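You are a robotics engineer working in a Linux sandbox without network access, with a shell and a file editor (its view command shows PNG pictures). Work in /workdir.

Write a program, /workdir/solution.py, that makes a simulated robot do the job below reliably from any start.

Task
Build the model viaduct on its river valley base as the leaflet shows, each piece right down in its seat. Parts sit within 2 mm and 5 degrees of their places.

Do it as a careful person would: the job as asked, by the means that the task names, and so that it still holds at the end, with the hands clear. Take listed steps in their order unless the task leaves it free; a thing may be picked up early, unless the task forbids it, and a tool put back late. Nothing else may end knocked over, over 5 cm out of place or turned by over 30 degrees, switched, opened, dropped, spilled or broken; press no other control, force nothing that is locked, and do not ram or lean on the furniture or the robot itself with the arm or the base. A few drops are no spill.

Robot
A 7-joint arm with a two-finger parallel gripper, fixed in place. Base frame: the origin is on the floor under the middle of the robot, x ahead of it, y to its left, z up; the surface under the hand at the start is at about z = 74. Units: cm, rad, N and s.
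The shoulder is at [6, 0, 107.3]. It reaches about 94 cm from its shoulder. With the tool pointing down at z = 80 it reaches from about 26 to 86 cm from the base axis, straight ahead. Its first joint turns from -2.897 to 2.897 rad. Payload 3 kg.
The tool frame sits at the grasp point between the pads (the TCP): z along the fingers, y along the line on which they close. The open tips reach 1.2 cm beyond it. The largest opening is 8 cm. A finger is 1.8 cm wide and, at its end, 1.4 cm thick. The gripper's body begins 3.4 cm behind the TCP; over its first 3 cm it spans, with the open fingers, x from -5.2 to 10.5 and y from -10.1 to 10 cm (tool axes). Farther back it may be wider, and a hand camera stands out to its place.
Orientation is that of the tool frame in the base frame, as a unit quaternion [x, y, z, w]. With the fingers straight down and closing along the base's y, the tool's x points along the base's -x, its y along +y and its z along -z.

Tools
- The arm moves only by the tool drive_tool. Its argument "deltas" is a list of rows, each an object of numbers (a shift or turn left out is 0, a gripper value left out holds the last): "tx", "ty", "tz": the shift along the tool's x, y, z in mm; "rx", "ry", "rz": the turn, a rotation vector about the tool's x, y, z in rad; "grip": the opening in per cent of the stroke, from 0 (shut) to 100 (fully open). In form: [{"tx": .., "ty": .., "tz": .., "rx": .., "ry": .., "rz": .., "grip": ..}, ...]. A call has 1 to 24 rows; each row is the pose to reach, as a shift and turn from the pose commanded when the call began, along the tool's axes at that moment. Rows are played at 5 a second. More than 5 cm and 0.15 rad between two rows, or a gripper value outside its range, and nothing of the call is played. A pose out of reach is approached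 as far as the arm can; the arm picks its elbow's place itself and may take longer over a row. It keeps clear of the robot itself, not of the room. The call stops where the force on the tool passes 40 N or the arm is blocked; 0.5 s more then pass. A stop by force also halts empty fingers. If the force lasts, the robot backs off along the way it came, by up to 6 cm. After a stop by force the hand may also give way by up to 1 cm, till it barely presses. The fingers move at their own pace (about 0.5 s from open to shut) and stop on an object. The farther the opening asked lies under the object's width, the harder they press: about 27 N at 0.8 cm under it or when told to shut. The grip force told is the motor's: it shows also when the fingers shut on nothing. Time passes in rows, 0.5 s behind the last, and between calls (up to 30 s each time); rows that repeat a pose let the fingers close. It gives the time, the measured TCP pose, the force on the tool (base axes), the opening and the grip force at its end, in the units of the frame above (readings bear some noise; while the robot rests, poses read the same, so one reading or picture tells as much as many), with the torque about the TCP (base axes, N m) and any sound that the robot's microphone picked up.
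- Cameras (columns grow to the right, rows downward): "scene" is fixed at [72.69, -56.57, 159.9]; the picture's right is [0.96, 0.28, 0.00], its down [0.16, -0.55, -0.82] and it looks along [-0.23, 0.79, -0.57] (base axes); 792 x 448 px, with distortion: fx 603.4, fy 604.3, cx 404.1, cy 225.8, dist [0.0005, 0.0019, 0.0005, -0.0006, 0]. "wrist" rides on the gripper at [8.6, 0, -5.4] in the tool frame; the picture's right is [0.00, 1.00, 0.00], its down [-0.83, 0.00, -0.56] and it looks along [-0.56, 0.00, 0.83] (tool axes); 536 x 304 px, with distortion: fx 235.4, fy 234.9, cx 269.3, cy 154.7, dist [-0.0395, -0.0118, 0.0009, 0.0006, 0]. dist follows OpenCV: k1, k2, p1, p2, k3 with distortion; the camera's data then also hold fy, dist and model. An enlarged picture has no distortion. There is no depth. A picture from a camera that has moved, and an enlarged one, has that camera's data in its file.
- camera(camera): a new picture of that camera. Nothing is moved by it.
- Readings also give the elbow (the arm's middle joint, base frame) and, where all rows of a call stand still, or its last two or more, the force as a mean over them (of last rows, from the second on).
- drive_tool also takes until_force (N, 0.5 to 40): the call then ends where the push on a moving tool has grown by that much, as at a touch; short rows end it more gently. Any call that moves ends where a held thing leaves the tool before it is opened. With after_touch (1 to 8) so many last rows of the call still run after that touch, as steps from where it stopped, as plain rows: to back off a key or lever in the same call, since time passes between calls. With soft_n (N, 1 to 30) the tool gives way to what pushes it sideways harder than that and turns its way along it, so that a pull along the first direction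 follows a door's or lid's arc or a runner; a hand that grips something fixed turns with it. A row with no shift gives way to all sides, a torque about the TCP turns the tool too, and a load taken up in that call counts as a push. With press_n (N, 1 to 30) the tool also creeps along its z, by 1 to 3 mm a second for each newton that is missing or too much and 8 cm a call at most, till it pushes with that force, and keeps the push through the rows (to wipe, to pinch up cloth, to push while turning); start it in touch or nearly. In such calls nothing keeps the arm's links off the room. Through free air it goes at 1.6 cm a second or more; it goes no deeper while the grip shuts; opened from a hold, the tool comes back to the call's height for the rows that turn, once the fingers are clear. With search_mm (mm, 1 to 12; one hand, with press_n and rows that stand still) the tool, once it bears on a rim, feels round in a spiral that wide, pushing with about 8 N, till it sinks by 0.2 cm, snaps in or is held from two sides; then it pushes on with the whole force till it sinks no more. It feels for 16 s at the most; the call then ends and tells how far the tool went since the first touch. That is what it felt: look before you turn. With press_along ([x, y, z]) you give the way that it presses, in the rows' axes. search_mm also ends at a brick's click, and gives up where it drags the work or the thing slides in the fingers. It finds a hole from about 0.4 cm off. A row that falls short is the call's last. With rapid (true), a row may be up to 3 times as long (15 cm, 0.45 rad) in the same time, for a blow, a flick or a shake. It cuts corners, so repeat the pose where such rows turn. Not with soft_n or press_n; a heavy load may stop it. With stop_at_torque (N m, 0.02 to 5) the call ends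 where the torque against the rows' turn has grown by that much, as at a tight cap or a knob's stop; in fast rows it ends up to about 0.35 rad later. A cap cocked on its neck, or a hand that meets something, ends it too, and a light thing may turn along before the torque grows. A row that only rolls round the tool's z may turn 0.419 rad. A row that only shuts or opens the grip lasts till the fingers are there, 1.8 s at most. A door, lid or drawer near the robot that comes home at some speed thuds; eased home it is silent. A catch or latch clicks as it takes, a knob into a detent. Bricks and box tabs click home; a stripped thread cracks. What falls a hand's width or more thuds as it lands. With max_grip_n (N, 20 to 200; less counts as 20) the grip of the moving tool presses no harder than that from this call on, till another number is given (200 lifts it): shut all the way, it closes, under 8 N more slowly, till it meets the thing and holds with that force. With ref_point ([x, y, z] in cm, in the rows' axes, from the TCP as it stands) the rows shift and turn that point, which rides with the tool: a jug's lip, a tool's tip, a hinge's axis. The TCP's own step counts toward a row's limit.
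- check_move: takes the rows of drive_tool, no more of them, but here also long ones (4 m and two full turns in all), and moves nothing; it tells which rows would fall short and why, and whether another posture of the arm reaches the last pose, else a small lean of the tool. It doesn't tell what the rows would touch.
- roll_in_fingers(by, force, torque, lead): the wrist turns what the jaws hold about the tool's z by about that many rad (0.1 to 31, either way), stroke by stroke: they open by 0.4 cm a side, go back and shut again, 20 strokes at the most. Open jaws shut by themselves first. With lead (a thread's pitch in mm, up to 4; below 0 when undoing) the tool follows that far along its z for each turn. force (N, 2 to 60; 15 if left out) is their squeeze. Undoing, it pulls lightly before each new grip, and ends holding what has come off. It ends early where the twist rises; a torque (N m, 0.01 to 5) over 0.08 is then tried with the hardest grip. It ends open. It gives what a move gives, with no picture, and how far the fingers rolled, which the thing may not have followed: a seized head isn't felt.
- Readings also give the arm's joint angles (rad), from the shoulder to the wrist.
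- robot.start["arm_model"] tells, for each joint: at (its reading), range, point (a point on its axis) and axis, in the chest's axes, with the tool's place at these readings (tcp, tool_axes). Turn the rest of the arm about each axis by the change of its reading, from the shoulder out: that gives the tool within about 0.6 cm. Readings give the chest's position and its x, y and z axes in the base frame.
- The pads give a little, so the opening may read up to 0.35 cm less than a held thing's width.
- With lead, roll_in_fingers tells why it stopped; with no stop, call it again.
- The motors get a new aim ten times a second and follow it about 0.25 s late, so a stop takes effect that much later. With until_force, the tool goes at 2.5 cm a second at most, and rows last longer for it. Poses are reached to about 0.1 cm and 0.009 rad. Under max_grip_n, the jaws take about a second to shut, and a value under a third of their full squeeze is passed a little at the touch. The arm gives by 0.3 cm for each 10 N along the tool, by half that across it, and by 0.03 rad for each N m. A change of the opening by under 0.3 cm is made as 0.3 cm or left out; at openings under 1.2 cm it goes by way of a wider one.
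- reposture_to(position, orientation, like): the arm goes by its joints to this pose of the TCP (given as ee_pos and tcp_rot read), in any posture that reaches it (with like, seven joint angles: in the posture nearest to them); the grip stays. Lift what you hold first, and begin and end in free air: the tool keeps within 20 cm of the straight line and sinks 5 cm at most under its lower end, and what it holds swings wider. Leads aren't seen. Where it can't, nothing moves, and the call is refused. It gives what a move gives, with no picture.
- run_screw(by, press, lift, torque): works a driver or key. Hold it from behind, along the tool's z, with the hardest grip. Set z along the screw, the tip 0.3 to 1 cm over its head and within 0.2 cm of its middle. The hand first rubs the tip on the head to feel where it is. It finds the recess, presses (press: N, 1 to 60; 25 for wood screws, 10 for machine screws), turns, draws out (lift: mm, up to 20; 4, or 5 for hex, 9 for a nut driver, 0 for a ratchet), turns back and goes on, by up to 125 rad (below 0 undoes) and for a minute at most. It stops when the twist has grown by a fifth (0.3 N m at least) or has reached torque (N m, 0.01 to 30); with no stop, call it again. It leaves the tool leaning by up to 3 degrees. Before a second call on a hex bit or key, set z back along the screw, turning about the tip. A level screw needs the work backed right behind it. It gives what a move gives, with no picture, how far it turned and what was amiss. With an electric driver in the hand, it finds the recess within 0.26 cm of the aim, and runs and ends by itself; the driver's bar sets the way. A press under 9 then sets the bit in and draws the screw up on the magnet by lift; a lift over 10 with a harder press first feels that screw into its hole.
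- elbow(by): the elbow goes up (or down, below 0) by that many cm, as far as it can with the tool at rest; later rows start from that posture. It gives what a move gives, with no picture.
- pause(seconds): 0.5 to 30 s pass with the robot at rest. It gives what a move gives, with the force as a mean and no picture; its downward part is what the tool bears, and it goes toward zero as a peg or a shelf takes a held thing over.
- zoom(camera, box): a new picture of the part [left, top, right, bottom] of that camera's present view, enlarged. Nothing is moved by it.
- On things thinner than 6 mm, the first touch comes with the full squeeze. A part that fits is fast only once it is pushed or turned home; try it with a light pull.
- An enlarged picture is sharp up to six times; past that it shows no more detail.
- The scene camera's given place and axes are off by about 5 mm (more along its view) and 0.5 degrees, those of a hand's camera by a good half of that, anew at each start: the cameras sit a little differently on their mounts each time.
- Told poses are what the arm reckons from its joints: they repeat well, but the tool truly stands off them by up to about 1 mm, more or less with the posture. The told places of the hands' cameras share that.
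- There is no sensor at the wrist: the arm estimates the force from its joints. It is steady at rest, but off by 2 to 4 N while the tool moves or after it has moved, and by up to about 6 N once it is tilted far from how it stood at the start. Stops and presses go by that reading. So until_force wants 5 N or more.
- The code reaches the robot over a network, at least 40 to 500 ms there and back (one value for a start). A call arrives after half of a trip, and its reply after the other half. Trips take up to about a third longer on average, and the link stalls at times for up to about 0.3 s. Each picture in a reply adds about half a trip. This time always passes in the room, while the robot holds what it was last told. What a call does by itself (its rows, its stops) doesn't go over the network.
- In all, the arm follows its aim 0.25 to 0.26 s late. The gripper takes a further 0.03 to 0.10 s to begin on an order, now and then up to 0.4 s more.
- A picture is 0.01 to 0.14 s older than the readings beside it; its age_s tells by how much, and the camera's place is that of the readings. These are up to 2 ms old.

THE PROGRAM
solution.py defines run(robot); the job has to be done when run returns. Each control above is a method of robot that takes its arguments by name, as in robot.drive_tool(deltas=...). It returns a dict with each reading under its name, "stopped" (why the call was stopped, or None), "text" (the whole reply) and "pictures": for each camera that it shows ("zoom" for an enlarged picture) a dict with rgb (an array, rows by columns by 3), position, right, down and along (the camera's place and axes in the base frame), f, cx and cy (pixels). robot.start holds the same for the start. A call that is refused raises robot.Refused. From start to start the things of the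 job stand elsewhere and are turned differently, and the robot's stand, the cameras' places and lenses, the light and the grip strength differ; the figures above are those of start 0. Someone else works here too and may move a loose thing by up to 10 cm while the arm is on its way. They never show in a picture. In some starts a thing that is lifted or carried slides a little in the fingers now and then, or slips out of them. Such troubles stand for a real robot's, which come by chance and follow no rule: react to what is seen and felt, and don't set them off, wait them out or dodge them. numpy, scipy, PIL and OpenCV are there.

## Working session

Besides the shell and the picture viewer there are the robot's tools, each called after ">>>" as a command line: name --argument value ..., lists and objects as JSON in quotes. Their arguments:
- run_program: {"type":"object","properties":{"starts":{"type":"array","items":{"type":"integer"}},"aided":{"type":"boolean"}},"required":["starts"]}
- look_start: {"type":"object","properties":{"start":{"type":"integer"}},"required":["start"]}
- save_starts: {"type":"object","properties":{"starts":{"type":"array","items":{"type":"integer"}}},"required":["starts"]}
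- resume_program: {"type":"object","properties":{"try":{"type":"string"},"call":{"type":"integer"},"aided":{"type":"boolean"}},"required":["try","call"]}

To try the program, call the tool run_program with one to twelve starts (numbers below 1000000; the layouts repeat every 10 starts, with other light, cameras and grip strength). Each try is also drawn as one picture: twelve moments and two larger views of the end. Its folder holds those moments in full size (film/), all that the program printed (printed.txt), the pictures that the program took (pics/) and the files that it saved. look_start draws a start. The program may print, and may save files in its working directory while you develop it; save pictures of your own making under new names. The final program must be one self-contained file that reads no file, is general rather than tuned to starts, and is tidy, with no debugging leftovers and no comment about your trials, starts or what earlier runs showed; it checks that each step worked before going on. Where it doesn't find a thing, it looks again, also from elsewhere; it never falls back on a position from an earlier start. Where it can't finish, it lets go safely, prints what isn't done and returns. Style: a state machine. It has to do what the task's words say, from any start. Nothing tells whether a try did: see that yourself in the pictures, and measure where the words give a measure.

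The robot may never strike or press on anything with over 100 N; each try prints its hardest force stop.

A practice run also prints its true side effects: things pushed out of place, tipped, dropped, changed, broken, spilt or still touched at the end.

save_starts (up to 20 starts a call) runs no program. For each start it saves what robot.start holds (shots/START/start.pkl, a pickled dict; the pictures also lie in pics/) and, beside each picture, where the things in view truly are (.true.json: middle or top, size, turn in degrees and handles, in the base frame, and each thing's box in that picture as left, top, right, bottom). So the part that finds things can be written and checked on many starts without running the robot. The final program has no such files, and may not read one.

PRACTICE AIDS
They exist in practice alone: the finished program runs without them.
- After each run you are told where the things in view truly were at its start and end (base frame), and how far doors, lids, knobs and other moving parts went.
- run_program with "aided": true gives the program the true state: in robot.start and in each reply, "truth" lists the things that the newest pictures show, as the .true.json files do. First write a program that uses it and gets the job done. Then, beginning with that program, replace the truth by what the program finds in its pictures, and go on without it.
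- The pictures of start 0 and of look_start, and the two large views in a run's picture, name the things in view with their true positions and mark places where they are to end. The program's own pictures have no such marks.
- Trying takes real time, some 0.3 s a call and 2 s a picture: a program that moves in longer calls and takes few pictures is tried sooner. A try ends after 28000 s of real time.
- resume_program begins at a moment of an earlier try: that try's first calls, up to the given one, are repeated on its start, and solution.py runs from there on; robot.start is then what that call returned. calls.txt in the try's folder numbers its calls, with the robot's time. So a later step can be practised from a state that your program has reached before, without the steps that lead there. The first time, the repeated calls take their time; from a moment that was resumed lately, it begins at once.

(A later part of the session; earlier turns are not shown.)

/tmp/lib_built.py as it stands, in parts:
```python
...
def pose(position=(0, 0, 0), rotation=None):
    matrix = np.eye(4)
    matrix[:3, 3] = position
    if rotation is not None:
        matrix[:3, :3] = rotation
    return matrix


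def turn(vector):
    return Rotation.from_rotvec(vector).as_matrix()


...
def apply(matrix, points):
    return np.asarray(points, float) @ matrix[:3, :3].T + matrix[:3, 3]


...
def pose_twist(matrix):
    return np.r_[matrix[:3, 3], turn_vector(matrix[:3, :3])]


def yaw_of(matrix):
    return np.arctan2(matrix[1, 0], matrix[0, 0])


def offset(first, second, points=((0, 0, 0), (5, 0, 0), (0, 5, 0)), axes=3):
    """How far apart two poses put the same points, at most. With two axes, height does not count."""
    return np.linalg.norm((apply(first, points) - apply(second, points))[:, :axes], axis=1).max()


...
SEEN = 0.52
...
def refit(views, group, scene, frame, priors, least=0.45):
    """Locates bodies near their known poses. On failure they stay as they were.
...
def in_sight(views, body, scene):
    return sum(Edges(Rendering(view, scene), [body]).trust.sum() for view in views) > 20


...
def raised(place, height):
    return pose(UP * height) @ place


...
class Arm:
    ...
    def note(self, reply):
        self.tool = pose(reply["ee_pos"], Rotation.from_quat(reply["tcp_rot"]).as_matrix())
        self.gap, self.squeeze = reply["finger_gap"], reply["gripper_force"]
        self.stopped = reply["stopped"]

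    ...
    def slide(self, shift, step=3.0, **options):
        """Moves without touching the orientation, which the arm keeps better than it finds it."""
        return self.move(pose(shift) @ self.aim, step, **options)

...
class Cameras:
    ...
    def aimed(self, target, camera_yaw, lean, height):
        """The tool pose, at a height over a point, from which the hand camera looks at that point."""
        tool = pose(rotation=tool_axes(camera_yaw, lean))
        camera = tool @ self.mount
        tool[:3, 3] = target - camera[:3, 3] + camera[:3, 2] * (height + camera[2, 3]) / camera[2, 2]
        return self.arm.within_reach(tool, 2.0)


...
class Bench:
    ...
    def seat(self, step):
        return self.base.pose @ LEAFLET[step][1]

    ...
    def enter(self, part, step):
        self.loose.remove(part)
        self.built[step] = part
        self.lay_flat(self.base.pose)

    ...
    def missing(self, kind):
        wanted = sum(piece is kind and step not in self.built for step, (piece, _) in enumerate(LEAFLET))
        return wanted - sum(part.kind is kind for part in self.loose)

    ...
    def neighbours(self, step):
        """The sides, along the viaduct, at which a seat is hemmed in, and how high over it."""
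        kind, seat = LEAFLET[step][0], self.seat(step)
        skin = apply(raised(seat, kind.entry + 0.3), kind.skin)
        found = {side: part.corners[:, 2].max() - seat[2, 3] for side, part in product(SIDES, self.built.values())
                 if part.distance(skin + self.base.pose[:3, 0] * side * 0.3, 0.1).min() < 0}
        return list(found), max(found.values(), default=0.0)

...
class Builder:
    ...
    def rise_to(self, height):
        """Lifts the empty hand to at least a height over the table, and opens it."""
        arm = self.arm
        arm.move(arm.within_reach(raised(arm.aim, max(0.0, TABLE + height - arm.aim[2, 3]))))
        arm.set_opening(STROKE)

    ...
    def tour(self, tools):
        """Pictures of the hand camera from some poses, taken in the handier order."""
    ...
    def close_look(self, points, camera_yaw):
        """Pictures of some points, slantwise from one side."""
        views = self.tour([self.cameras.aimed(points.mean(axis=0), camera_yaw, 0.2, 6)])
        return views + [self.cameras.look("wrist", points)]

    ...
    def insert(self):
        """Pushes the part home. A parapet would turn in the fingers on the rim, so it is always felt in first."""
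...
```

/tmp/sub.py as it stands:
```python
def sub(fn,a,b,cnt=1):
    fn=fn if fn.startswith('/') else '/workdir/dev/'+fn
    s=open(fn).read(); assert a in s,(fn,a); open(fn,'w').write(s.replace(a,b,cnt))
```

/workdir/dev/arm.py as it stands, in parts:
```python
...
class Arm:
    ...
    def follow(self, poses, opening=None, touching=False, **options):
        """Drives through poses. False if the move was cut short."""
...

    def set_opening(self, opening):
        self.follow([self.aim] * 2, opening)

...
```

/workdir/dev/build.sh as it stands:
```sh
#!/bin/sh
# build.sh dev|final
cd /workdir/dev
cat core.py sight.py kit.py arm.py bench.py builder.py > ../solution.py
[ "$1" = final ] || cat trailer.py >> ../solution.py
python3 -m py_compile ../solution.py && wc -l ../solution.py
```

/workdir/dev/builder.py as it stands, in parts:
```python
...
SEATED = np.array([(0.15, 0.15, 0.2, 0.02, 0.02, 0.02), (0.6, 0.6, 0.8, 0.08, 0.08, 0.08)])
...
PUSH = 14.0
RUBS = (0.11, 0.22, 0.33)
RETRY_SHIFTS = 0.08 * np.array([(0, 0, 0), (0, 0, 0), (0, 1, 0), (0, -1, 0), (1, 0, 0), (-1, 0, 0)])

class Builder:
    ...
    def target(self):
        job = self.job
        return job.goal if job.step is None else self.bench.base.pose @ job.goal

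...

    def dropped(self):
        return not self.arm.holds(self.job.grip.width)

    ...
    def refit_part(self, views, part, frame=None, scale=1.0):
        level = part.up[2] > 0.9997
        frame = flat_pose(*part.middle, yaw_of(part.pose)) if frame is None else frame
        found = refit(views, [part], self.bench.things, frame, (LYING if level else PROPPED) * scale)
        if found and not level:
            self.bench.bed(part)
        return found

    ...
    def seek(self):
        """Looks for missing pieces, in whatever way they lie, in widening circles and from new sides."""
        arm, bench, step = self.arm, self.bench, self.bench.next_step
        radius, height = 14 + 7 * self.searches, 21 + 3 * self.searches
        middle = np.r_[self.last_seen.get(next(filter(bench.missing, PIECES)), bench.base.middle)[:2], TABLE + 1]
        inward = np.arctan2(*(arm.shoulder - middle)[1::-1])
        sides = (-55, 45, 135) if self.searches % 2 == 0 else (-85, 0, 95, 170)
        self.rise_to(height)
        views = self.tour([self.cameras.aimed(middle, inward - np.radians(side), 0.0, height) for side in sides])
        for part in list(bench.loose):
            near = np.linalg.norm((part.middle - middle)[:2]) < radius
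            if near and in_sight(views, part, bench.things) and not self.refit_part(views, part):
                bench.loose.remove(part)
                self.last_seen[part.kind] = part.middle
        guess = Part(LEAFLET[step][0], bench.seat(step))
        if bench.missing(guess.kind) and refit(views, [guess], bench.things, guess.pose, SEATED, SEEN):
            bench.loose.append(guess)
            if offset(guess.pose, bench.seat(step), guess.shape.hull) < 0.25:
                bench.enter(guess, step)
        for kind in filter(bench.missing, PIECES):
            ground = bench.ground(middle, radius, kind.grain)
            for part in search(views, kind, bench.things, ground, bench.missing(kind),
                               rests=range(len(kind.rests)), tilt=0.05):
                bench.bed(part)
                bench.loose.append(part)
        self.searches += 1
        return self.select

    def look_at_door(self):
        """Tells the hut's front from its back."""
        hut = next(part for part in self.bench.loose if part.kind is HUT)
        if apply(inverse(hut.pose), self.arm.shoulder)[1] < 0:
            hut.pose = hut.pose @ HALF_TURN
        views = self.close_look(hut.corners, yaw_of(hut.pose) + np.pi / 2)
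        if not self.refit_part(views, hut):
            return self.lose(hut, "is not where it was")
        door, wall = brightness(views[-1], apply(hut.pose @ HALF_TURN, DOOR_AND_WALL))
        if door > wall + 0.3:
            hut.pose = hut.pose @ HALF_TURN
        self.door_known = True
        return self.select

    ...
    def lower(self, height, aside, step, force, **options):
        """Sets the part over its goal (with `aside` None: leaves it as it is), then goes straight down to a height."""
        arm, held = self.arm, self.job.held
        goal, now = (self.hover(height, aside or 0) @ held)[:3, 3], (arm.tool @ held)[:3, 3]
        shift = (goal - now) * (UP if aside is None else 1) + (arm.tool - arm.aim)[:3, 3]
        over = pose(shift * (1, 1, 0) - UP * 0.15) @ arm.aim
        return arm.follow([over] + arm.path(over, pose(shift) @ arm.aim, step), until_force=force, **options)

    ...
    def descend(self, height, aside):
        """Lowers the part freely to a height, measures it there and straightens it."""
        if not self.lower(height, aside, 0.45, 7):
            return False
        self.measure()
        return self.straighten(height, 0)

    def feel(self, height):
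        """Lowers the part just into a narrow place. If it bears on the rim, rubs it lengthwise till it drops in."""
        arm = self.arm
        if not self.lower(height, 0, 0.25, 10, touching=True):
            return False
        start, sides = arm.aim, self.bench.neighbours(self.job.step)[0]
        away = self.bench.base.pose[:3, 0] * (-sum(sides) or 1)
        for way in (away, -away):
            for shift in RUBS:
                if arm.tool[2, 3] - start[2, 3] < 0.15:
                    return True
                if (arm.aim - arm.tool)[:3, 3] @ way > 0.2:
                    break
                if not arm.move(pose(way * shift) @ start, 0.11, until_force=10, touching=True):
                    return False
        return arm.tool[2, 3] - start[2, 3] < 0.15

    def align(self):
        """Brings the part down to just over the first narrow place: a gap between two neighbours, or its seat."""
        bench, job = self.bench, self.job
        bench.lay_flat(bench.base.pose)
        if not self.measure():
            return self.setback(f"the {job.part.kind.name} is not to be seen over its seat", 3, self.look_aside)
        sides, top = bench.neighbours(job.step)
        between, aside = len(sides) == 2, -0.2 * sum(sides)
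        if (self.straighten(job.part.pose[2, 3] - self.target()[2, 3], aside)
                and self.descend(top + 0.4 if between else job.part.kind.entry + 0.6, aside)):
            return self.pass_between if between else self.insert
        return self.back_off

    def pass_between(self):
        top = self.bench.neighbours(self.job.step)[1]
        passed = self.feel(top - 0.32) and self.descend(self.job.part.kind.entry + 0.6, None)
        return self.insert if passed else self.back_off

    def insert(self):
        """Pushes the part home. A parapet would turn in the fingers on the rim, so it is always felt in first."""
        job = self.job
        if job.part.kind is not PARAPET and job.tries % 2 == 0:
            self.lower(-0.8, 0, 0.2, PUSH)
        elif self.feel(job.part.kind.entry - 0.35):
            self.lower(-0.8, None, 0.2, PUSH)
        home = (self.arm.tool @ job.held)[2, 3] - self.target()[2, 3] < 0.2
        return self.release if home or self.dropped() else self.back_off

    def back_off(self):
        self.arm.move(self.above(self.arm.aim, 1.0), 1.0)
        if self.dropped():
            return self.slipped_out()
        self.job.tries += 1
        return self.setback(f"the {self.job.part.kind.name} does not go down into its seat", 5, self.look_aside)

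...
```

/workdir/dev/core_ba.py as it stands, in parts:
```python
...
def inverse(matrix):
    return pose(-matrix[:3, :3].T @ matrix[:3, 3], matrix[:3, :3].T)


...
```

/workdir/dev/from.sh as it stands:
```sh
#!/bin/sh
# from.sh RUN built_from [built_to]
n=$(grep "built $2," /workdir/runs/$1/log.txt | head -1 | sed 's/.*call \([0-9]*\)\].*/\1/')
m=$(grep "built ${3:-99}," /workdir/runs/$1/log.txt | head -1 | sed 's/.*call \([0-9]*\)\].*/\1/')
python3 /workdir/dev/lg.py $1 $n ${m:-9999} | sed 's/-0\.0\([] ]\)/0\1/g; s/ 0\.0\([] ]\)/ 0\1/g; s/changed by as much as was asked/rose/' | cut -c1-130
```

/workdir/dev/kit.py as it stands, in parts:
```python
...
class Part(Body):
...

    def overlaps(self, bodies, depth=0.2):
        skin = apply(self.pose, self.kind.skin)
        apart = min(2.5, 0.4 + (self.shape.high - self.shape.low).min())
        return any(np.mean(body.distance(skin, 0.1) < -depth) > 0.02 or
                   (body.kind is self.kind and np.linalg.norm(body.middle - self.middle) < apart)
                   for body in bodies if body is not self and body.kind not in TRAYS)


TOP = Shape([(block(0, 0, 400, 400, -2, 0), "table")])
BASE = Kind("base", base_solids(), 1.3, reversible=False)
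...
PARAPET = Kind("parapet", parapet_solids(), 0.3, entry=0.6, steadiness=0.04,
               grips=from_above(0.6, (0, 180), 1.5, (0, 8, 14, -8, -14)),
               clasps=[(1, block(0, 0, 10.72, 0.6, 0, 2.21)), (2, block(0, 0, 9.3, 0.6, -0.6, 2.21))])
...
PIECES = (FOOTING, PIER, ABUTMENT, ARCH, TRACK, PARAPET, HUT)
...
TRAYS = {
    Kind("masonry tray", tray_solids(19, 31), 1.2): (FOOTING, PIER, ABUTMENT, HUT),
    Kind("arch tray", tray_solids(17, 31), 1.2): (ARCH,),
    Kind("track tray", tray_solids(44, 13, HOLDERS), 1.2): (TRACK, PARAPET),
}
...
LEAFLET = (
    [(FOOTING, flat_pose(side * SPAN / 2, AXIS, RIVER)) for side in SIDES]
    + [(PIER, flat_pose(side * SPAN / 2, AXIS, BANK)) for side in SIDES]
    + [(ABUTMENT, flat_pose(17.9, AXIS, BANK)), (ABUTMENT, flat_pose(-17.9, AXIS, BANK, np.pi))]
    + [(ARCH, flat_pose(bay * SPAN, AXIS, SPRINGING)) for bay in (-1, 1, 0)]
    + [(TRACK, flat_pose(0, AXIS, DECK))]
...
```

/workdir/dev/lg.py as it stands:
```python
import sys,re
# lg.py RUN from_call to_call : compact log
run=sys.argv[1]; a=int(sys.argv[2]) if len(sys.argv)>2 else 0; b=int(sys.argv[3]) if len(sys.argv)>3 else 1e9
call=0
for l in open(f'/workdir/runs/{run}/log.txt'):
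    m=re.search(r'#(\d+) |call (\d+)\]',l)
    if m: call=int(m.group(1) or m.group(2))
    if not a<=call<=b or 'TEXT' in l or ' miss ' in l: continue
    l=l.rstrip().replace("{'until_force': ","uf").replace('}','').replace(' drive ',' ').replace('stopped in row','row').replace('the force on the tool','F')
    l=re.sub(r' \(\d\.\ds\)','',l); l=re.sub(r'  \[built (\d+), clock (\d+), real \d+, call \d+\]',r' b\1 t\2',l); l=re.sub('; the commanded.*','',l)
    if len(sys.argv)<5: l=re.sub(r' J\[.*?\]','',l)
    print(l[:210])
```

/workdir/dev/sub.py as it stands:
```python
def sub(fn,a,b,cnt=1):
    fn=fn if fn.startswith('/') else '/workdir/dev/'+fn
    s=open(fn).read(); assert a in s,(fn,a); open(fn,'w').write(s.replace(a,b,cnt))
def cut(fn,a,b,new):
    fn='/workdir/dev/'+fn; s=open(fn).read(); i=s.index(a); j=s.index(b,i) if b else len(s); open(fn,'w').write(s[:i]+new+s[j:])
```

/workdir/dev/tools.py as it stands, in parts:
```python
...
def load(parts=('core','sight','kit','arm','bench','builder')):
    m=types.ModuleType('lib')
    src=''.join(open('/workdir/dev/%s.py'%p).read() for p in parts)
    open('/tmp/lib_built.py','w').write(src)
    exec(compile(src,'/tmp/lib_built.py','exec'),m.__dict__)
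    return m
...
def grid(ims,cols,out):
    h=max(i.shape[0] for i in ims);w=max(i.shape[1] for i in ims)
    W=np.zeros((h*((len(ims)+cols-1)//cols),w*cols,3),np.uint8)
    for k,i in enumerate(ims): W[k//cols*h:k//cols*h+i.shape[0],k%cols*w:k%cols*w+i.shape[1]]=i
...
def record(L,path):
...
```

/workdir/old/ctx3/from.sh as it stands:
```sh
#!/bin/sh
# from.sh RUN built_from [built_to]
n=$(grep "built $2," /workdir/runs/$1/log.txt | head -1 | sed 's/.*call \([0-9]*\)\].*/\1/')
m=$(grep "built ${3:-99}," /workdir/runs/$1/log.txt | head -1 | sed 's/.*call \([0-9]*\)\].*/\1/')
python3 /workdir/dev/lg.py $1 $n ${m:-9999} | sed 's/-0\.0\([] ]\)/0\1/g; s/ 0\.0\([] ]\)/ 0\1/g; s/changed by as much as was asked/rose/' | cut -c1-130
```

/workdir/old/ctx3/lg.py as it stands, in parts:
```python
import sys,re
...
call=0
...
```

```bash
cd /workdir; cat > dev/hk_scatter.py <<'E'
"""dev-only: drops every parapet where it stood, then records views"""
import numpy as np, pickle, zlib
from tools import f
n=[0]
def before(L,b,state,S,log,cfg):
    arm=b.arm
    if state.__name__=='select' and n[0]==len(cfg['drops']):
        tray=[t for t in b.bench.trays if t.kind.name=='track tray'][0]; views=[]
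        b.rise_to(21)
        for x in (-14,0,14):
            m=L.apply(tray.pose,(x,3,1)); inward=np.arctan2(*(arm.shoulder-m)[1::-1])
            views+=b.tour([b.cameras.aimed(m,inward-np.radians(s),0.0,21) for s in (-55,45,135)])
            views+=b.close_look(m+np.array([(6,6,0),(-6,-6,0),(6,-6,0),(-6,6,0)]),L.yaw_of(b.bench.base.pose)-np.pi/2)
        slim=lambda v:dict(rgb=v.rgb.astype(np.uint8),f=v.f,centre=v.centre,pose=v.pose,screens=[('finger',s.pose) for s in v.screens])
        open('dbg/scatter.pkl','wb').write(zlib.compress(pickle.dumps(dict(views=[slim(v) for v in views],scene=[(t.kind.name,t.pose,False) for t in b.bench.things]))))
        b.rise_to(30)
        return lambda: None
    if state.__name__=='select': b.searches=99
    if state.__name__!='carry': return
    rise,tilt=cfg['drops'][n[0]]; n[0]+=1
    arm.slide(L.UP*1.5,0.7)
    path=arm.path(arm.aim,L.raised(arm.aim,18)@L.pose(rotation=L.turn((np.radians(tilt),0,0))),3.0)
    k=next(i for i,p in enumerate(path) if p[2,3]-arm.aim[2,3]+1.5>rise)
    rows=[dict(zip(("tx","ty","tz","rx","ry","rz"),(L.pose_twist(L.inverse(arm.aim)@p)*(10,10,10,1,1,1)).tolist()),grip=0 if i<k else 20) for i,p in enumerate(path)]
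    arm.note(arm.robot.drive_tool(deltas=rows)); arm.aim=arm.tool
    b.bench.loose.remove(b.job.part); b.carrying=False; b.searches=99
    return b.select
E
echo '{"overlay":0,"record":0,"joints":0,"max_setbacks":3,"resume":"/workdir/runs/021_start46/snap/0225_select.pkl","hook":"hk_scatter","drops":[[2,0],[4,0],[6,0],[8,0],[3,2],[6,-2]]}' > dev/cfg.json
```

```text
(no output)
```

>>> resume_program --try "021_start46" --call 225

```text
start 46: the program ran to its end; ended at 657 s after 86 calls; force stops 0; side effects: none; picture: runs/024_start46/film.png
truly, at the start (base frame, cm): river valley base middle [44.6, 59.4, 76.2], turned -41.0 degrees; pier footing middle [49.9, 24.9, 76.1], turned -47.0 degrees; viaduct pier middle [58.8, 30.4, 77.6], turned -47.0 degrees; viaduct abutment middle [65.6, 37.8, 81.9], turned -47.0 degrees; pier footing middle [54.1, 20.3, 76.1], turned -47.0 degrees; viaduct pier middle [64.3, 24.5, 77.6], turned -47.0 degrees; viaduct abutment middle [71.9, 31.1, 81.9], turned -47.0 degrees; viaduct arch middle [6.7, 72.3, 77.9], turned -50.0 degrees; viaduct arch middle [14.6, 79.0, 77.9], turned -50.0 degrees; viaduct arch middle [22.6, 85.8, 77.9], turned -50.0 degrees; ballasted track middle [29.0, 43.1, 75.2], turned -45.0 degrees; brick parapet middle [22.8, 56.7, 76.0], turned -45.0 degrees; brick parapet middle [32.7, 46.8, 76.0], turned -45.0 degrees; brick parapet middle [42.6, 36.9, 76.0], turned -45.0 degrees; brick parapet middle [25.3, 59.3, 76.0], turned -45.0 degrees; brick parapet middle [35.2, 49.4, 76.0], turned -45.0 degrees
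truly, at the end (base frame, cm): river valley base middle [44.6, 59.5, 76.2], turned -41.0 degrees; pier footing middle [41.9, 64.6, 76.9], turned -41.0 degrees; viaduct pier middle [41.9, 64.6, 80.6], turned -41.0 degrees; viaduct abutment middle [32.9, 72.4, 84.9], turned 139.0 degrees; pier footing middle [50.0, 57.4, 76.9], turned -41.0 degrees; viaduct pier middle [50.0, 57.5, 80.6], turned -41.0 degrees; viaduct abutment middle [58.9, 49.5, 84.9], turned -42.0 degrees; viaduct arch middle [37.8, 68.2, 86.4], turned -41.0 degrees; viaduct arch middle [45.9, 61.1, 86.4], turned -41.0 degrees; viaduct arch middle [54.1, 53.9, 86.4], turned 139.0 degrees; ballasted track middle [46.0, 60.9, 90.3], turned -41.0 degrees; brick parapet middle [22.8, 56.7, 76.0], turned -45.0 degrees; brick parapet middle [32.7, 46.8, 76.0], turned -45.0 degrees; brick parapet middle [42.6, 36.9, 76.0], turned -45.0 degrees; brick parapet middle [25.3, 59.3, 76.0], turned -45.0 degrees; brick parapet middle [36.4, 51.7, 74.7], turned -45.0 degrees
Trouble: no parapet can be taken.
built 10 calls 311 clock 656 real 326 10:no parapet can be taken
```

```bash
cd /workdir; python3 dev/lg.py 024_start46 225 400 | grep -E "^[A-Z!]|search" | grep -v "GRASP\|CARRY" | cut -c1-130; ls runs/024_start46/dbg; ls runs/024_start46/pics/*.png | tail -3
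```

```text
SELECT b10 t0
APPROACH b10 t0 parapet step 10 at [22.66 56.82 75.16] lean 0 open [2.4 2.4]
APPROACH b10 t475 parapet step 10 at [25.28 59.30 75.16] lean 0 open [2.4 2.4]
APPROACH b10 t487 parapet step 10 at [32.65 46.82 75.19] lean 0 open [2.4 2.4]
APPROACH b10 t500 parapet step 10 at [35.13 49.42 75.18] lean 0 open [2.4 2.4]
APPROACH b10 t512 parapet step 10 at [45.11 39.47 75.17] lean 0 open [2.4 2.4]
APPROACH b10 t525 parapet step 10 at [42.56 36.93 75.18] lean 0 open [2.4 2.4]
!! SETBACK no parapet can be taken
START_AFRESH b10 t537
SELECT b10 t537
004.jpg
005.jpg
006.jpg
007.jpg
010.jpg
011.jpg
012.jpg
013.jpg
014.jpg
015.jpg
016.jpg
017.jpg
018.jpg
022.jpg
023.jpg
024.jpg
026.jpg
027.jpg
028.jpg
029.jpg
031.jpg
032.jpg
034.jpg
035.jpg
036.jpg
037.jpg
scatter.pkl
runs/024_start46/pics/350_zoom.png
runs/024_start46/pics/352_zoom.png
runs/024_start46/pics/353_zoom.png
```

```bash
cd /workdir; cat > /tmp/sc.py <<'E'
import sys; sys.path.insert(0,'/workdir/dev')
import tools, numpy as np, cv2
L=tools.load()
views,scene,group,r=tools.record(L,'runs/%s/dbg/scatter.pkl'%sys.argv[1])
tools.grid([views[i].rgb.astype(np.uint8) for i in (4,9,14,6)],2,'/tmp/w.png')
E
python3 /tmp/sc.py 024_start46
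```

```text
(no output)
```

View /tmp/w.png

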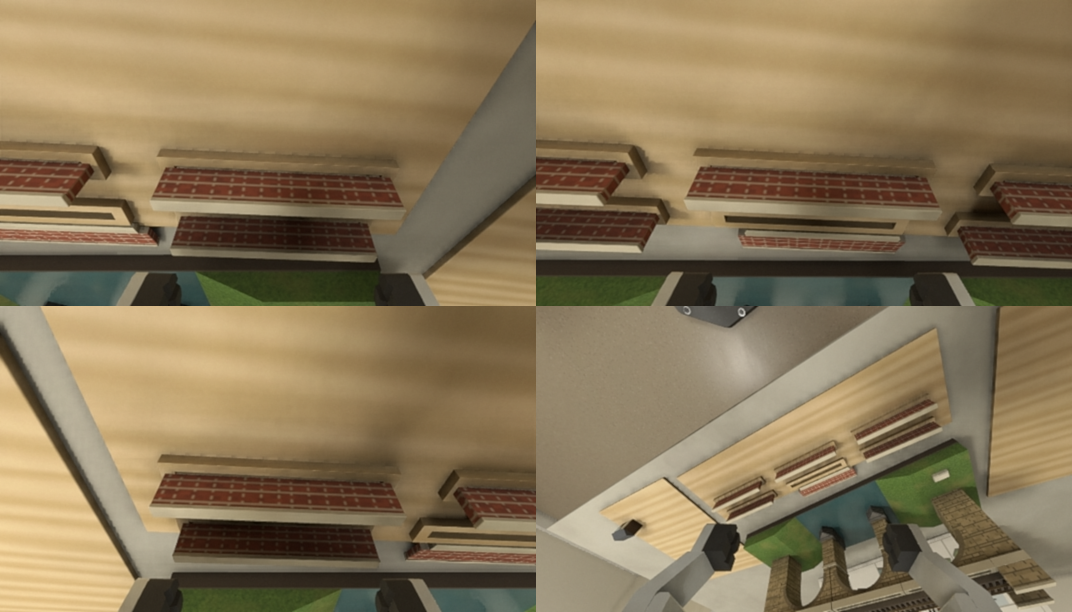

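```bash
cd /workdir; cat > /tmp/p.py <<'E'
import sys; sys.path.insert(0,'/workdir/dev')
from sub import sub,cut
cut('kit.py','''    def overlaps(self, bodies, depth=0.2):''','''

TOP =''','''    def overlaps(self, bodies, depth=0.2):
        """Whether it reaches into one of some bodies, or coincides with one of its own kind."""
        for body in bodies:
            if body is not self and body.kind not in TRAYS:
                distance = body.distance(apply(self.pose, self.kind.skin), 0.2)
                if np.mean(distance < -depth) > 0.02 or (body.kind is self.kind and np.mean(distance < 0.05) > 0.22):
                    return True
        return False
''')
sub('arm.py','''    def set_opening(''','''    def feel_down(self):
        """Presses straight down. On a rim, the hand feels round in a small spiral till what it holds drops in."""
        self.follow([self.aim] * 2, press_n=10, search_mm=3, press_along=(-self.aim[2, :3]).tolist())
        self.aim = self.tool

    def set_opening(''')
sub('builder.py','''RUBS = (0.11, 0.22, 0.33)
''','')
sub('builder.py','''    def dropped(self):''','''    def height_left(self):
        return (self.arm.tool @ self.job.held - self.target())[2, 3]

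    def dropped(self):''')
cut('builder.py','''    def feel(self, height):''','''    def align(self):''','''    def feel(self, height):
        """Lowers the part just into a narrow place, and feels for the way in if it comes to bear on the rim."""
        self.lower(height, 0, 0.25, 10, touching=True)
        if self.height_left() > height + 0.15 and not self.dropped():
            self.arm.feel_down()
        return self.height_left() < height + 0.15

''')
cut('builder.py','''    def pass_between(self):''','''    def back_off(self):''','''    def pass_between(self):
        top, pause = self.bench.neighbours(self.job.step)[1], self.job.part.kind.entry + 0.6
        passed = self.feel(top - 0.32) and (self.height_left() < pause or self.descend(pause, None))
        return self.insert if passed else self.back_off

    def insert(self):
        """Pushes the part home. A parapet would turn in the fingers on the rim, so it is always felt in first."""
        job = self.job
        if self.height_left() < 0.2:
            self.lower(-0.8, None, 0.2, PUSH)
        elif job.part.kind is not PARAPET and job.tries % 2 == 0:
            self.lower(-0.8, 0, 0.2, PUSH)
        elif self.feel(job.part.kind.entry - 0.35):
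            self.lower(-0.8, None, 0.2, PUSH)
        return self.release if self.height_left() < 0.2 or self.dropped() else self.back_off

''')
cut('builder.py','''        for part in list(bench.loose):
            near''','''        for kind in filter(bench.missing, PIECES):
            ground''','''        for part in list(bench.loose):
            near = np.linalg.norm((part.middle - middle)[:2]) < radius
            if near and in_sight(views, part, bench.things) and not self.refit_part(views, part):
                bench.loose.remove(part)
                self.last_seen[part.kind] = part.middle
        part = self.try_place(views, LEAFLET[step][0], bench.seat(step))
        if part and offset(part.pose, bench.seat(step), part.shape.hull) < 0.25:
            bench.enter(part, step)
        if self.job:
            self.try_place(views, self.job.part.kind, self.job.origin)
''')
sub('builder.py','''    def look_at_door(self):''','''    def try_place(self, views, kind, place):
        """Looks for a missing piece at a likely place. Gives the piece, or None."""
        bench, guess = self.bench, Part(kind, place)
        if bench.missing(kind) and refit(views, [guess], bench.things, place, SEATED, SEEN):
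            if not guess.overlaps(bench.loose):
                bench.loose.append(guess)
                return guess
        return None

    def look_at_door(self):''')
E
python3 /tmp/p.py; sh dev/build.sh dev;  echo '{"overlay":0,"record":1,"joints":1,"max_setbacks":12}' > dev/cfg.json
```

```text
1826 ../solution.py
```

>>> run_program --starts '[40,41,42,43]'

```text
start 40: the program ran to its end; ended at 690 s after 421 calls; force stops 0; side effects: none; picture: runs/025_start40/film.png
truly, at the start (base frame, cm): river valley base middle [45.3, 58.7, 76.2], turned -52.0 degrees; pier footing middle [53.0, 22.7, 76.1], turned -39.0 degrees; viaduct pier middle [61.0, 29.5, 77.6], turned -39.0 degrees; viaduct abutment middle [66.6, 37.8, 81.9], turned -39.0 degrees; pier footing middle [57.8, 18.8, 76.1], turned -39.0 degrees; viaduct pier middle [67.2, 24.5, 77.6], turned -39.0 degrees; viaduct abutment middle [73.8, 32.0, 81.9], turned -39.0 degrees; viaduct arch middle [4.5, 73.5, 77.9], turned -59.0 degrees; viaduct arch middle [13.5, 78.8, 77.9], turned -59.0 degrees; viaduct arch middle [22.4, 84.1, 77.9], turned -59.0 degrees; ballasted track middle [29.0, 43.1, 75.2], turned -45.0 degrees; brick parapet middle [22.8, 56.7, 76.0], turned -45.0 degrees; brick parapet middle [32.7, 46.8, 76.0], turned -45.0 degrees; brick parapet middle [42.6, 36.9, 76.0], turned -45.0 degrees; brick parapet middle [25.3, 59.3, 76.0], turned -45.0 degrees; brick parapet middle [35.2, 49.4, 76.0], turned -45.0 degrees
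truly, at the end (base frame, cm): river valley base middle [45.3, 58.7, 76.2], turned -52.0 degrees; pier footing middle [43.5, 64.1, 76.9], turned -52.0 degrees; viaduct pier middle [43.5, 64.1, 80.6], turned -52.0 degrees; viaduct abutment middle [36.1, 73.5, 84.9], turned 128.0 degrees; pier footing middle [50.2, 55.7, 76.9], turned -52.0 degrees; viaduct pier middle [50.2, 55.7, 80.6], turned -52.0 degrees; viaduct abutment middle [57.6, 46.3, 84.9], turned -52.0 degrees; viaduct arch middle [40.2, 68.4, 86.4], turned -52.0 degrees; viaduct arch middle [53.6, 51.4, 86.4], turned -52.0 degrees; viaduct arch middle [46.9, 59.9, 86.4], turned -52.0 degrees; ballasted track middle [46.9, 59.9, 90.3], turned -52.0 degrees; brick parapet middle [42.0, 69.8, 90.5], turned -52.0 degrees; brick parapet middle [48.7, 61.3, 90.5], turned -52.0 degrees; brick parapet middle [51.8, 50.0, 90.5], turned -52.0 degrees; brick parapet middle [55.4, 52.9, 90.5], turned -52.0 degrees; brick parapet middle [38.4, 66.9, 90.5], turned -52.0 degrees
The viaduct is built.
built 17 calls 421 clock 690 real 1392 8:the arch slipped out; 8:the arch could not be gripped; 8:the arch could not be gripped; 8:the arch could not be gripped; 9:the track does not go down into its seat

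start 41: the program ran to its end; ended at 641 s after 375 calls; force stops 0; side effects: none; picture: runs/025_start41/film.png
truly, at the start (base frame, cm): river valley base middle [44.2, 58.6, 76.2], turned -50.0 degrees; pier footing middle [51.0, 24.0, 76.1], turned -44.0 degrees; viaduct pier middle [59.6, 30.0, 77.6], turned -44.0 degrees; viaduct abutment middle [66.0, 37.8, 81.9], turned -44.0 degrees; pier footing middle [55.5, 19.7, 76.1], turned -44.0 degrees; viaduct pier middle [65.4, 24.5, 77.6], turned -44.0 degrees; viaduct abutment middle [72.6, 31.4, 81.9], turned -44.0 degrees; viaduct arch middle [5.2, 72.2, 77.9], turned -54.0 degrees; viaduct arch middle [13.6, 78.4, 77.9], turned -54.0 degrees; viaduct arch middle [22.0, 84.6, 77.9], turned -54.0 degrees; ballasted track middle [29.5, 41.9, 75.2], turned -45.0 degrees; brick parapet middle [23.2, 55.5, 76.0], turned -45.0 degrees; brick parapet middle [33.1, 45.6, 76.0], turned -45.0 degrees; brick parapet middle [43.0, 35.7, 76.0], turned -45.0 degrees; brick parapet middle [25.8, 58.0, 76.0], turned -45.0 degrees; brick parapet middle [35.7, 48.1, 76.0], turned -45.0 degrees
truly, at the end (base frame, cm): river valley base middle [44.2, 58.6, 76.2], turned -50.0 degrees; pier footing middle [42.2, 64.0, 76.9], turned -50.0 degrees; viaduct pier middle [42.2, 64.0, 80.6], turned -50.0 degrees; viaduct abutment middle [34.6, 73.2, 84.9], turned 130.0 degrees; pier footing middle [49.2, 55.7, 76.9], turned -50.0 degrees; viaduct pier middle [49.2, 55.7, 80.6], turned -50.0 degrees; viaduct abutment middle [56.8, 46.6, 84.9], turned -50.0 degrees; viaduct arch middle [38.7, 68.2, 86.4], turned -50.0 degrees; viaduct arch middle [52.6, 51.6, 86.4], turned -50.0 degrees; viaduct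 arch middle [45.7, 59.8, 86.4], turned -50.0 degrees; ballasted track middle [45.7, 59.8, 90.3], turned -50.0 degrees; brick parapet middle [40.5, 69.7, 90.5], turned -50.0 degrees; brick parapet middle [47.5, 61.3, 90.5], turned -50.0 degrees; brick parapet middle [50.9, 50.1, 90.5], turned 130.0 degrees; brick parapet middle [54.4, 53.0, 90.5], turned -50.0 degrees; brick parapet middle [37.0, 66.7, 90.5], turned -50.0 degrees
The viaduct is built.
built 17 calls 375 clock 641 real 1294

start 42: the program ran to its end; ended at 811 s after 459 calls; force stops 0; side effects: none; picture: runs/025_start42/film.png
truly, at the start (base frame, cm): river valley base middle [44.6, 60.1, 76.2], turned -41.0 degrees; pier footing middle [50.1, 22.7, 76.1], turned -42.0 degrees; viaduct pier middle [58.5, 28.9, 77.6], turned -42.0 degrees; viaduct abutment middle [64.6, 36.9, 81.9], turned -42.0 degrees; pier footing middle [54.7, 18.5, 76.1], turned -42.0 degrees; viaduct pier middle [64.4, 23.5, 77.6], turned -42.0 degrees; viaduct abutment middle [71.4, 30.7, 81.9], turned -42.0 degrees; viaduct arch middle [6.4, 68.5, 77.9], turned -40.0 degrees; viaduct arch middle [13.1, 76.4, 77.9], turned -40.0 degrees; viaduct arch middle [19.9, 84.4, 77.9], turned -40.0 degrees; ballasted track middle [29.4, 42.0, 75.2], turned -39.0 degrees; brick parapet middle [21.7, 54.9, 76.0], turned -39.0 degrees; brick parapet middle [32.6, 46.1, 76.0], turned -39.0 degrees; brick parapet middle [43.5, 37.3, 76.0], turned -39.0 degrees; brick parapet middle [24.0, 57.7, 76.0], turned -39.0 degrees; brick parapet middle [34.9, 48.9, 76.0], turned -39.0 degrees
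truly, at the end (base frame, cm): river valley base middle [44.6, 60.1, 76.2], turned -41.0 degrees; pier footing middle [41.8, 65.1, 76.9], turned -42.0 degrees; viaduct pier middle [41.8, 65.1, 80.6], turned -41.0 degrees; viaduct abutment middle [32.8, 72.9, 84.9], turned 139.0 degrees; pier footing middle [49.9, 58.0, 76.9], turned -41.0 degrees; viaduct pier middle [50.0, 58.0, 80.6], turned -41.0 degrees; viaduct abutment middle [58.9, 50.2, 84.9], turned -41.0 degrees; viaduct arch middle [37.8, 68.6, 86.4], turned -41.0 degrees; viaduct arch middle [54.0, 54.5, 86.4], turned 139.0 degrees; viaduct arch middle [45.9, 61.5, 86.4], turned -41.0 degrees; ballasted track middle [45.9, 61.6, 90.3], turned -41.0 degrees; brick parapet middle [39.3, 70.4, 90.5], turned -41.0 degrees; brick parapet middle [47.4, 63.3, 90.5], turned -41.0 degrees; brick parapet middle [52.5, 52.8, 90.5], turned -41.0 degrees; brick parapet middle [55.5, 56.3, 90.5], turned 139.0 degrees; brick parapet middle [36.3, 66.9, 90.5], turned -41.0 degrees
The viaduct is built.
built 17 calls 459 clock 811 real 1534 3:the pier has left its seat

start 43: the program ran to its end; ended at 610 s after 374 calls; force stops 0; side effects: none; picture: runs/025_start43/film.png
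truly, at the start (base frame, cm): river valley base middle [44.4, 58.6, 76.2], turned -47.0 degrees; pier footing middle [52.0, 26.1, 76.1], turned -48.0 degrees; viaduct pier middle [61.0, 31.5, 77.6], turned -48.0 degrees; viaduct abutment middle [67.9, 38.7, 81.9], turned -48.0 degrees; pier footing middle [56.1, 21.5, 76.1], turned -48.0 degrees; viaduct pier middle [66.3, 25.5, 77.6], turned -48.0 degrees; viaduct abutment middle [74.1, 31.9, 81.9], turned -48.0 degrees; viaduct arch middle [4.7, 70.9, 77.9], turned -48.0 degrees; viaduct arch middle [12.4, 77.9, 77.9], turned -48.0 degrees; viaduct arch middle [20.1, 84.9, 77.9], turned -48.0 degrees; ballasted track middle [29.3, 43.7, 75.2], turned -46.0 degrees; brick parapet middle [23.4, 57.5, 76.0], turned -46.0 degrees; brick parapet middle [33.1, 47.3, 76.0], turned -46.0 degrees; brick parapet middle [42.8, 37.2, 76.0], turned -46.0 degrees; brick parapet middle [26.1, 59.9, 76.0], turned -46.0 degrees; brick parapet middle [35.7, 49.8, 76.0], turned -46.0 degrees
truly, at the end (base frame, cm): river valley base middle [44.4, 58.6, 76.2], turned -47.0 degrees; pier footing middle [42.2, 63.9, 76.9], turned -47.0 degrees; viaduct pier middle [42.2, 63.9, 80.6], turned -47.0 degrees; viaduct abutment middle [34.2, 72.6, 84.9], turned 133.0 degrees; pier footing middle [49.6, 56.0, 76.9], turned -47.0 degrees; viaduct pier middle [49.5, 56.0, 80.6], turned -47.0 degrees; viaduct abutment middle [57.6, 47.2, 84.9], turned -47.0 degrees; viaduct arch middle [38.5, 67.8, 86.4], turned -47.0 degrees; viaduct arch middle [53.2, 52.0, 86.4], turned -47.0 degrees; viaduct arch middle [45.9, 59.9, 86.4], turned -47.0 degrees; ballasted track middle [45.9, 59.9, 90.3], turned -47.0 degrees; brick parapet middle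 [40.2, 69.4, 90.5], turned -47.0 degrees; brick parapet middle [47.6, 61.5, 90.5], turned -47.0 degrees; brick parapet middle [51.5, 50.5, 90.5], turned -47.0 degrees; brick parapet middle [54.9, 53.6, 90.5], turned -47.0 degrees; brick parapet middle [36.9, 66.3, 90.5], turned -47.0 degrees
The viaduct is built.
built 17 calls 374 clock 610 real 1231
```

```bash
cd /workdir; cat > dev/sh.sh <<'E'
#!/bin/sh
# sh.sh RUN built_from built_to [max L lines per block]
sh /workdir/dev/from.sh $1 $2 $3 | sed 's/ F\[\([^ ]*\) \([^ ]*\) \([^]]*\)\]/ F\1,\2,\3/; s/changed by as much as was asked/rose/' | awk -v m=${4:-2} '/   L/{if(n++>=m) next} !/   L/{n=0} {print}'
E
sh dev/sh.sh 025_start40 8 10 | head -120
```

```text
SELECT b8 t298
APPROACH b8 t298 arch step 8 at [22.49 84.12 74.56] lean 20 open [7.6 7.6]
   #175 n=20  -> [24.51 80.44 84.43] yaw-58.8 lean19.9 F-0.3,-2.9,1.5 gap7.56/0
   L098 arch q=0.87 d=[-0.02 0.01 -0.03] r=[0 0 -0.1]
GRASP b8 t303
   #177 n=8 uf8 -> [24.56 80.39 80.98] yaw-59.4 lean20.1 F1.0,-2.3,1.5 gap7.56/0
   #178 n=2  -> [24.58 80.39 81.01] yaw-59.5 lean20.1 F0.8,-1.8,1.5 gap5.80/29
   L099 arch q=0.64 d=[-0.05 -0.01 -0.02] r=[0.3 -0.1 0.2]
   L100 arch q=0.73 d=[-0.00 0.00 0.00] r=[0.0 0 0]
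CARRY b8 t307
   #180 n=3  -> [24.56 80.41 82.52] yaw-59.5 lean19.9 F0.0,-0.5,-3.1 gap5.80/29
   #181 n=21  -> [24.53 80.42 91.42] yaw-59.5 lean19.8 F-0.7,-1.2,-1.8 gap0.00/23 STOP row 5: the held thing left the tool
!! SETBACK the arch slipped out
SEEK b8 t310
   #182 n=2  -> [24.56 80.42 94.97] yaw-59.5 lean19.7 F-0.2,-0.7,-1.9 gap0.00/22
   #183 n=2  -> [24.55 80.43 94.96] yaw-59.5 lean19.7 F-0.2,-0.7,-1.8 gap8.00/0
   #184 n=6  -> [30.87 73.39 96.07] yaw-47.9 lean0.3 F-1.4,0.3,-2.4 gap8.00/0
   #186 n=20  -> [16.50 75.45 95.93] yaw-148.1 lean0.1 F0.2,-0.6,-0.1 gap8.00/0
   #188 n=24  -> [17.09 76.29 95.96] yaw-20.1 lean0.2 F-0.7,-1.2,0.3 gap8.00/0
   #189 n=24  -> [17.81 77.14 95.99] yaw117.9 lean0.3 F0.0,-1.3,-0.5 gap8.00/0
   #190 n=2  -> [17.86 77.25 95.98] yaw122.1 lean0.4 F0.6,-0.3,0.1 gap8.00/0
   L101 arch q=0.07 d=[-0.00 -0.02 -0.06] r=[0.2 -0.1 0]
   L102 arch q=0.12 d=[-0.02 0.22 0.45] r=[-0.6 1.9 -1.3]
   S107
   search arch spots=3096 views=3 (18.2s): [23.89 81.77 74.55]120.9
SELECT b8 t332
APPROACH b8 t332 arch step 8 at [23.90 81.77 74.56] lean 20 open [7.6 7.6]
   #192 n=24  -> [19.04 77.61 95.99] yaw89.3 lean3.6 F0.5,-1.6,-0.4 gap7.60/0
   L108 arch q=0.92 d=[-0.02 0.01 -0.01] r=[0 0 -0.1]
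GRASP b8 t354
   #194 n=24 uf8 -> [19.04 77.53 96.00] yaw85.8 lean3.6 F1.2,-1.3,-0.4 gap7.60/0
   #195 n=1  -> [19.09 77.52 95.99] yaw85.8 lean3.8 F1.3,-1.3,-0.5 gap7.60/0
!! SETBACK the arch could not be gripped
APPROACH b8 t356 arch step 8 at [23.90 81.75 74.55] lean 20 open [7.6 7.6]
   #196 n=24  -> [19.53 76.97 95.93] yaw72.6 lean5.3 F-0.2,0.5,-0.1 gap7.60/0
   L109 arch q=0.84 d=[-0.00 0.02 -0.02] r=[0.0 0 0]
GRASP b8 t358
   #198 n=24 uf8 -> [19.58 76.83 95.94] yaw69.1 lean5.5 F-0.4,-0.3,-1.3 gap7.60/0
   #199 n=1  -> [19.60 76.81 95.94] yaw69.1 lean5.5 F0.3,0.1,-0.3 gap7.60/0
!! SETBACK the arch could not be gripped
APPROACH b8 t360 arch step 8 at [23.89 81.74 74.53] lean 20 open [7.6 7.6]
   #200 n=24  -> [20.16 76.39 95.88] yaw53.5 lean7.2 F0.0,-0.4,-1.1 gap7.60/0
   L110 arch q=0.90 d=[0.04 -0.02 -0.03] r=[0 0 0.0]
GRASP b8 t362
   #202 n=24 uf8 -> [20.24 76.39 95.79] yaw49.9 lean7.4 F0.4,-1.8,0.1 gap7.60/0
   #203 n=1  -> [20.25 76.40 95.80] yaw50.1 lean7.3 F0.7,-1.6,-0.5 gap7.60/0
!! SETBACK the arch could not be gripped
APPROACH b8 t365 arch step 8 at [23.89 81.78 74.50] lean 20 open [7.6 7.6]
   #204 n=24  -> [20.95 76.42 95.73] yaw27.4 lean9.9 F0.5,1.0,-0.9 gap7.60/0
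   L111 arch q=0.97 d=[0.00 0.03 0.00] r=[0 0 0]
GRASP b8 t367
   #206 n=24 uf8 -> [24.70 80.52 92.53] yaw-58.8 lean20.1 F1.0,-1.1,1.0 gap7.60/0
   #207 n=22 uf8 -> [24.66 80.48 81.02] yaw-59.1 lean19.9 F0.5,-0.5,1.5 gap7.60/0
   #208 n=2  -> [24.65 80.48 81.04] yaw-59.1 lean19.9 F0.8,-1.0,1.3 gap5.80/29
   L112 arch q=0.71 d=[-0.05 -0.01 -0.02] r=[-0.1 -0.1 0.1]
CARRY b8 t380
   #210 n=3  -> [24.64 80.46 82.53] yaw-59.1 lean19.9 F-0.3,-2.0,-3.1 gap5.80/29
   #211 n=21  -> [47.85 58.66 97.16] yaw-51.8 lean19.9 F0.4,-0.6,0 gap5.80/29
ALIGN b8 t386
   L113 base q=0.91 d=[-0.04 0.00 -0.03] r=[0.1 -0.1 0.1]
   L114 arch q=0.85 d=[0.00 -0.00 -0.00] r=[0.0 -0.2 0]
   #214 n=3 uf7 -> [47.95 58.66 96.61] yaw-51.8 lean19.9 F0.1,-1.6,-1.5 gap5.80/29
   L115 base q=0.92 d=[0.02 0.02 -0.01] r=[0.0 0 0]
   L116 arch q=0.84 d=[0.01 -0.00 0.00] r=[0.0 -0.2 0]
PASS_BETWEEN b8 t388
   #217 n=4 uf10 -> [47.81 58.66 95.92] yaw-51.8 lean19.9 F1.1,-0.6,-0.5 gap5.80/29
   #218 n=16 uf7 -> [47.71 58.60 90.74] yaw-51.8 lean19.9 F1.7,-1.8,-0.1 gap5.80/29
   L117 base q=0.85 d=[-0.01 -0.04 -0.03] r=[-0.1 0.1 0]
   L118 arch q=0.83 d=[0.02 -0.00 -0.00] r=[-0.1 -0.1 0]
INSERT b8 t394
   #221 n=14 uf14.0 -> [47.90 58.73 89.55] yaw-51.6 lean19.9 F-0.7,-2.3,1.2 gap5.80/29 STOP row 14: F rose
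RELEASE b8 t398
   #222 n=2  -> [47.99 58.68 89.57] yaw-51.6 lean19.9 F-0.1,-1.4,1.2 gap7.60/0
   #223 n=4  -> [47.96 58.65 92.87] yaw-51.8 lean19.9 F-0.7,-0.5,-0.2 gap7.60/0
VERIFY b8 t401
   L119 base q=0.77 d=[0.03 0.01 -0.05] r=[0.0 0 -0.1]
   L120 arch q=0.91 d=[-0.00 0.03 -0.01] r=[0.1 -0.1 0]
SELECT b9 t401
LOOK_AT_END b9 t401
   #226 n=15  -> [41.04 31.13 82.91] yaw-45.0 lean0.3 F0.9,0.2,0.6 gap7.60/0
   L121 track q=0.65 d=[-0.04 0.02 -0.01] r=[0 0 0.1]
   L122 track q=0.66 d=[-0.00 0.00 -0.00] r=[0 0 0]
APPROACH b9 t405 track step 9 at [29.06 43.19 74.55] lean 0 open [5.2 5.2]
   #228 n=8  -> [29.06 43.21 80.34] yaw-45.0 lean0.3 F1.5,-0.9,1.7 gap5.20/0
   L123 track q=0.77 d=[-0.05 -0.01 0.01] r=[0.0 0 0]
GRASP b9 t408
   #230 n=10 uf8 -> [29.03 43.23 75.96] yaw-45.0 lean0.3 F0.0,-1.4,1.2 gap5.20/0
   #231 n=2  -> [29.02 43.22 75.97] yaw-45.0 lean0.3 F0.0,-0.7,0.5 gap3.36/29
   L124 track q=0.91 d=[0.00 -0.01 -0.00] r=[0.0 0.1 0]
CARRY b9 t412
   #233 n=3  -> [28.98 43.18 77.38] yaw-45.0 lean0.3 F1.0,0.9,-2.9 gap3.36/29
   #234 n=18  -> [47.11 59.85 94.57] yaw-51.4 lean0.3 F1.0,-0.9,1.2 gap3.36/29
ALIGN b9 t418
   L125 base q=0.95 d=[-0.06 0.02 0.00] r=[-0.1 0 0]
   L126 track q=0.75 d=[0.00 -0.00 -0.02] r=[0.0 -0.1 0]
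   #237 n=8 uf7 -> [46.98 59.91 92.29] yaw-51.4 lean0.3 F1.6,0.4,0.2 gap3.36/29
   L127 base q=0.87 d=[0.04 0.02 -0.04] r=[-0.1 0.1 -0.1]
   L128 track q=0.68 d=[-0.00 0.00 0.00] r=[-0.1 -0.1 0]
INSERT b9 t421
   #240 n=14 uf14.0 -> [47.00 59.95 91.30] yaw-51.4 lean0.3 F0.7,-0.7,1.3 gap3.36/29 STOP row 14: F rose
BACK_OFF b9 t425
   #241 n=5  -> [47.08 59.84 94.63] yaw-51.4 lean0.3 F1.6,-2.0,-2.1 gap3.36/29
!! SETBACK the track does not go down into its seat
LOOK_ASIDE b9 t426
   #242 n=5  -> [41.55 55.53 95.69] yaw-51.6 lean0.3 F-0.4,-0.1,-0.7 gap3.36/30
   L130 base q=0.84 d=[0.01 -0.03 0.05] r=[0.0 0 0.1]
   L131 track q=0.85 d=[0.00 -0.00 -0.02] r=[-0.2 0.7 0]
CARRY b9 t428
   #245 n=3  -> [41.51 55.56 97.22] yaw-51.6 lean0.3 F1.4,-0.4,-3.2 gap3.36/29
   #246 n=6  -> [47.02 59.94 94.66] yaw-51.4 lean0.3 F1.2,0,-1.5 gap3.36/29
ALIGN b9 t432
   L132 base q=0.95 d=[-0.03 0.05 -0.00] r=[-0.1 0 0.1]
   L133 track q=0.73 d=[-0.00 -0.00 0.00] r=[0 0 0]
   #249 n=8 uf7 -> [46.93 59.95 92.31] yaw-51.6 lean0.3 F-1.0,-1.4,0.6 gap3.36/28
   L134 base q=0.86 d=[0.00 0.02 -0.03] r=[-0.1 0 -0.1]
   L135 track q=0.68 d=[-0.00 -0.00 0.00] r=[0 0 0]
INSERT b9 t435
   #252 n=6 uf10 -> [46.91 59.97 91.27] yaw-51.6 lean0.3 F0.5,0.8,-0.3 gap3.36/30
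   #253 n=7 uf14.0 -> [46.88 59.95 91.07] yaw-51.6 lean0.7 F0.2,0.1,1.8 gap3.36/29 STOP row 7: F rose
RELEASE b9 t440
```

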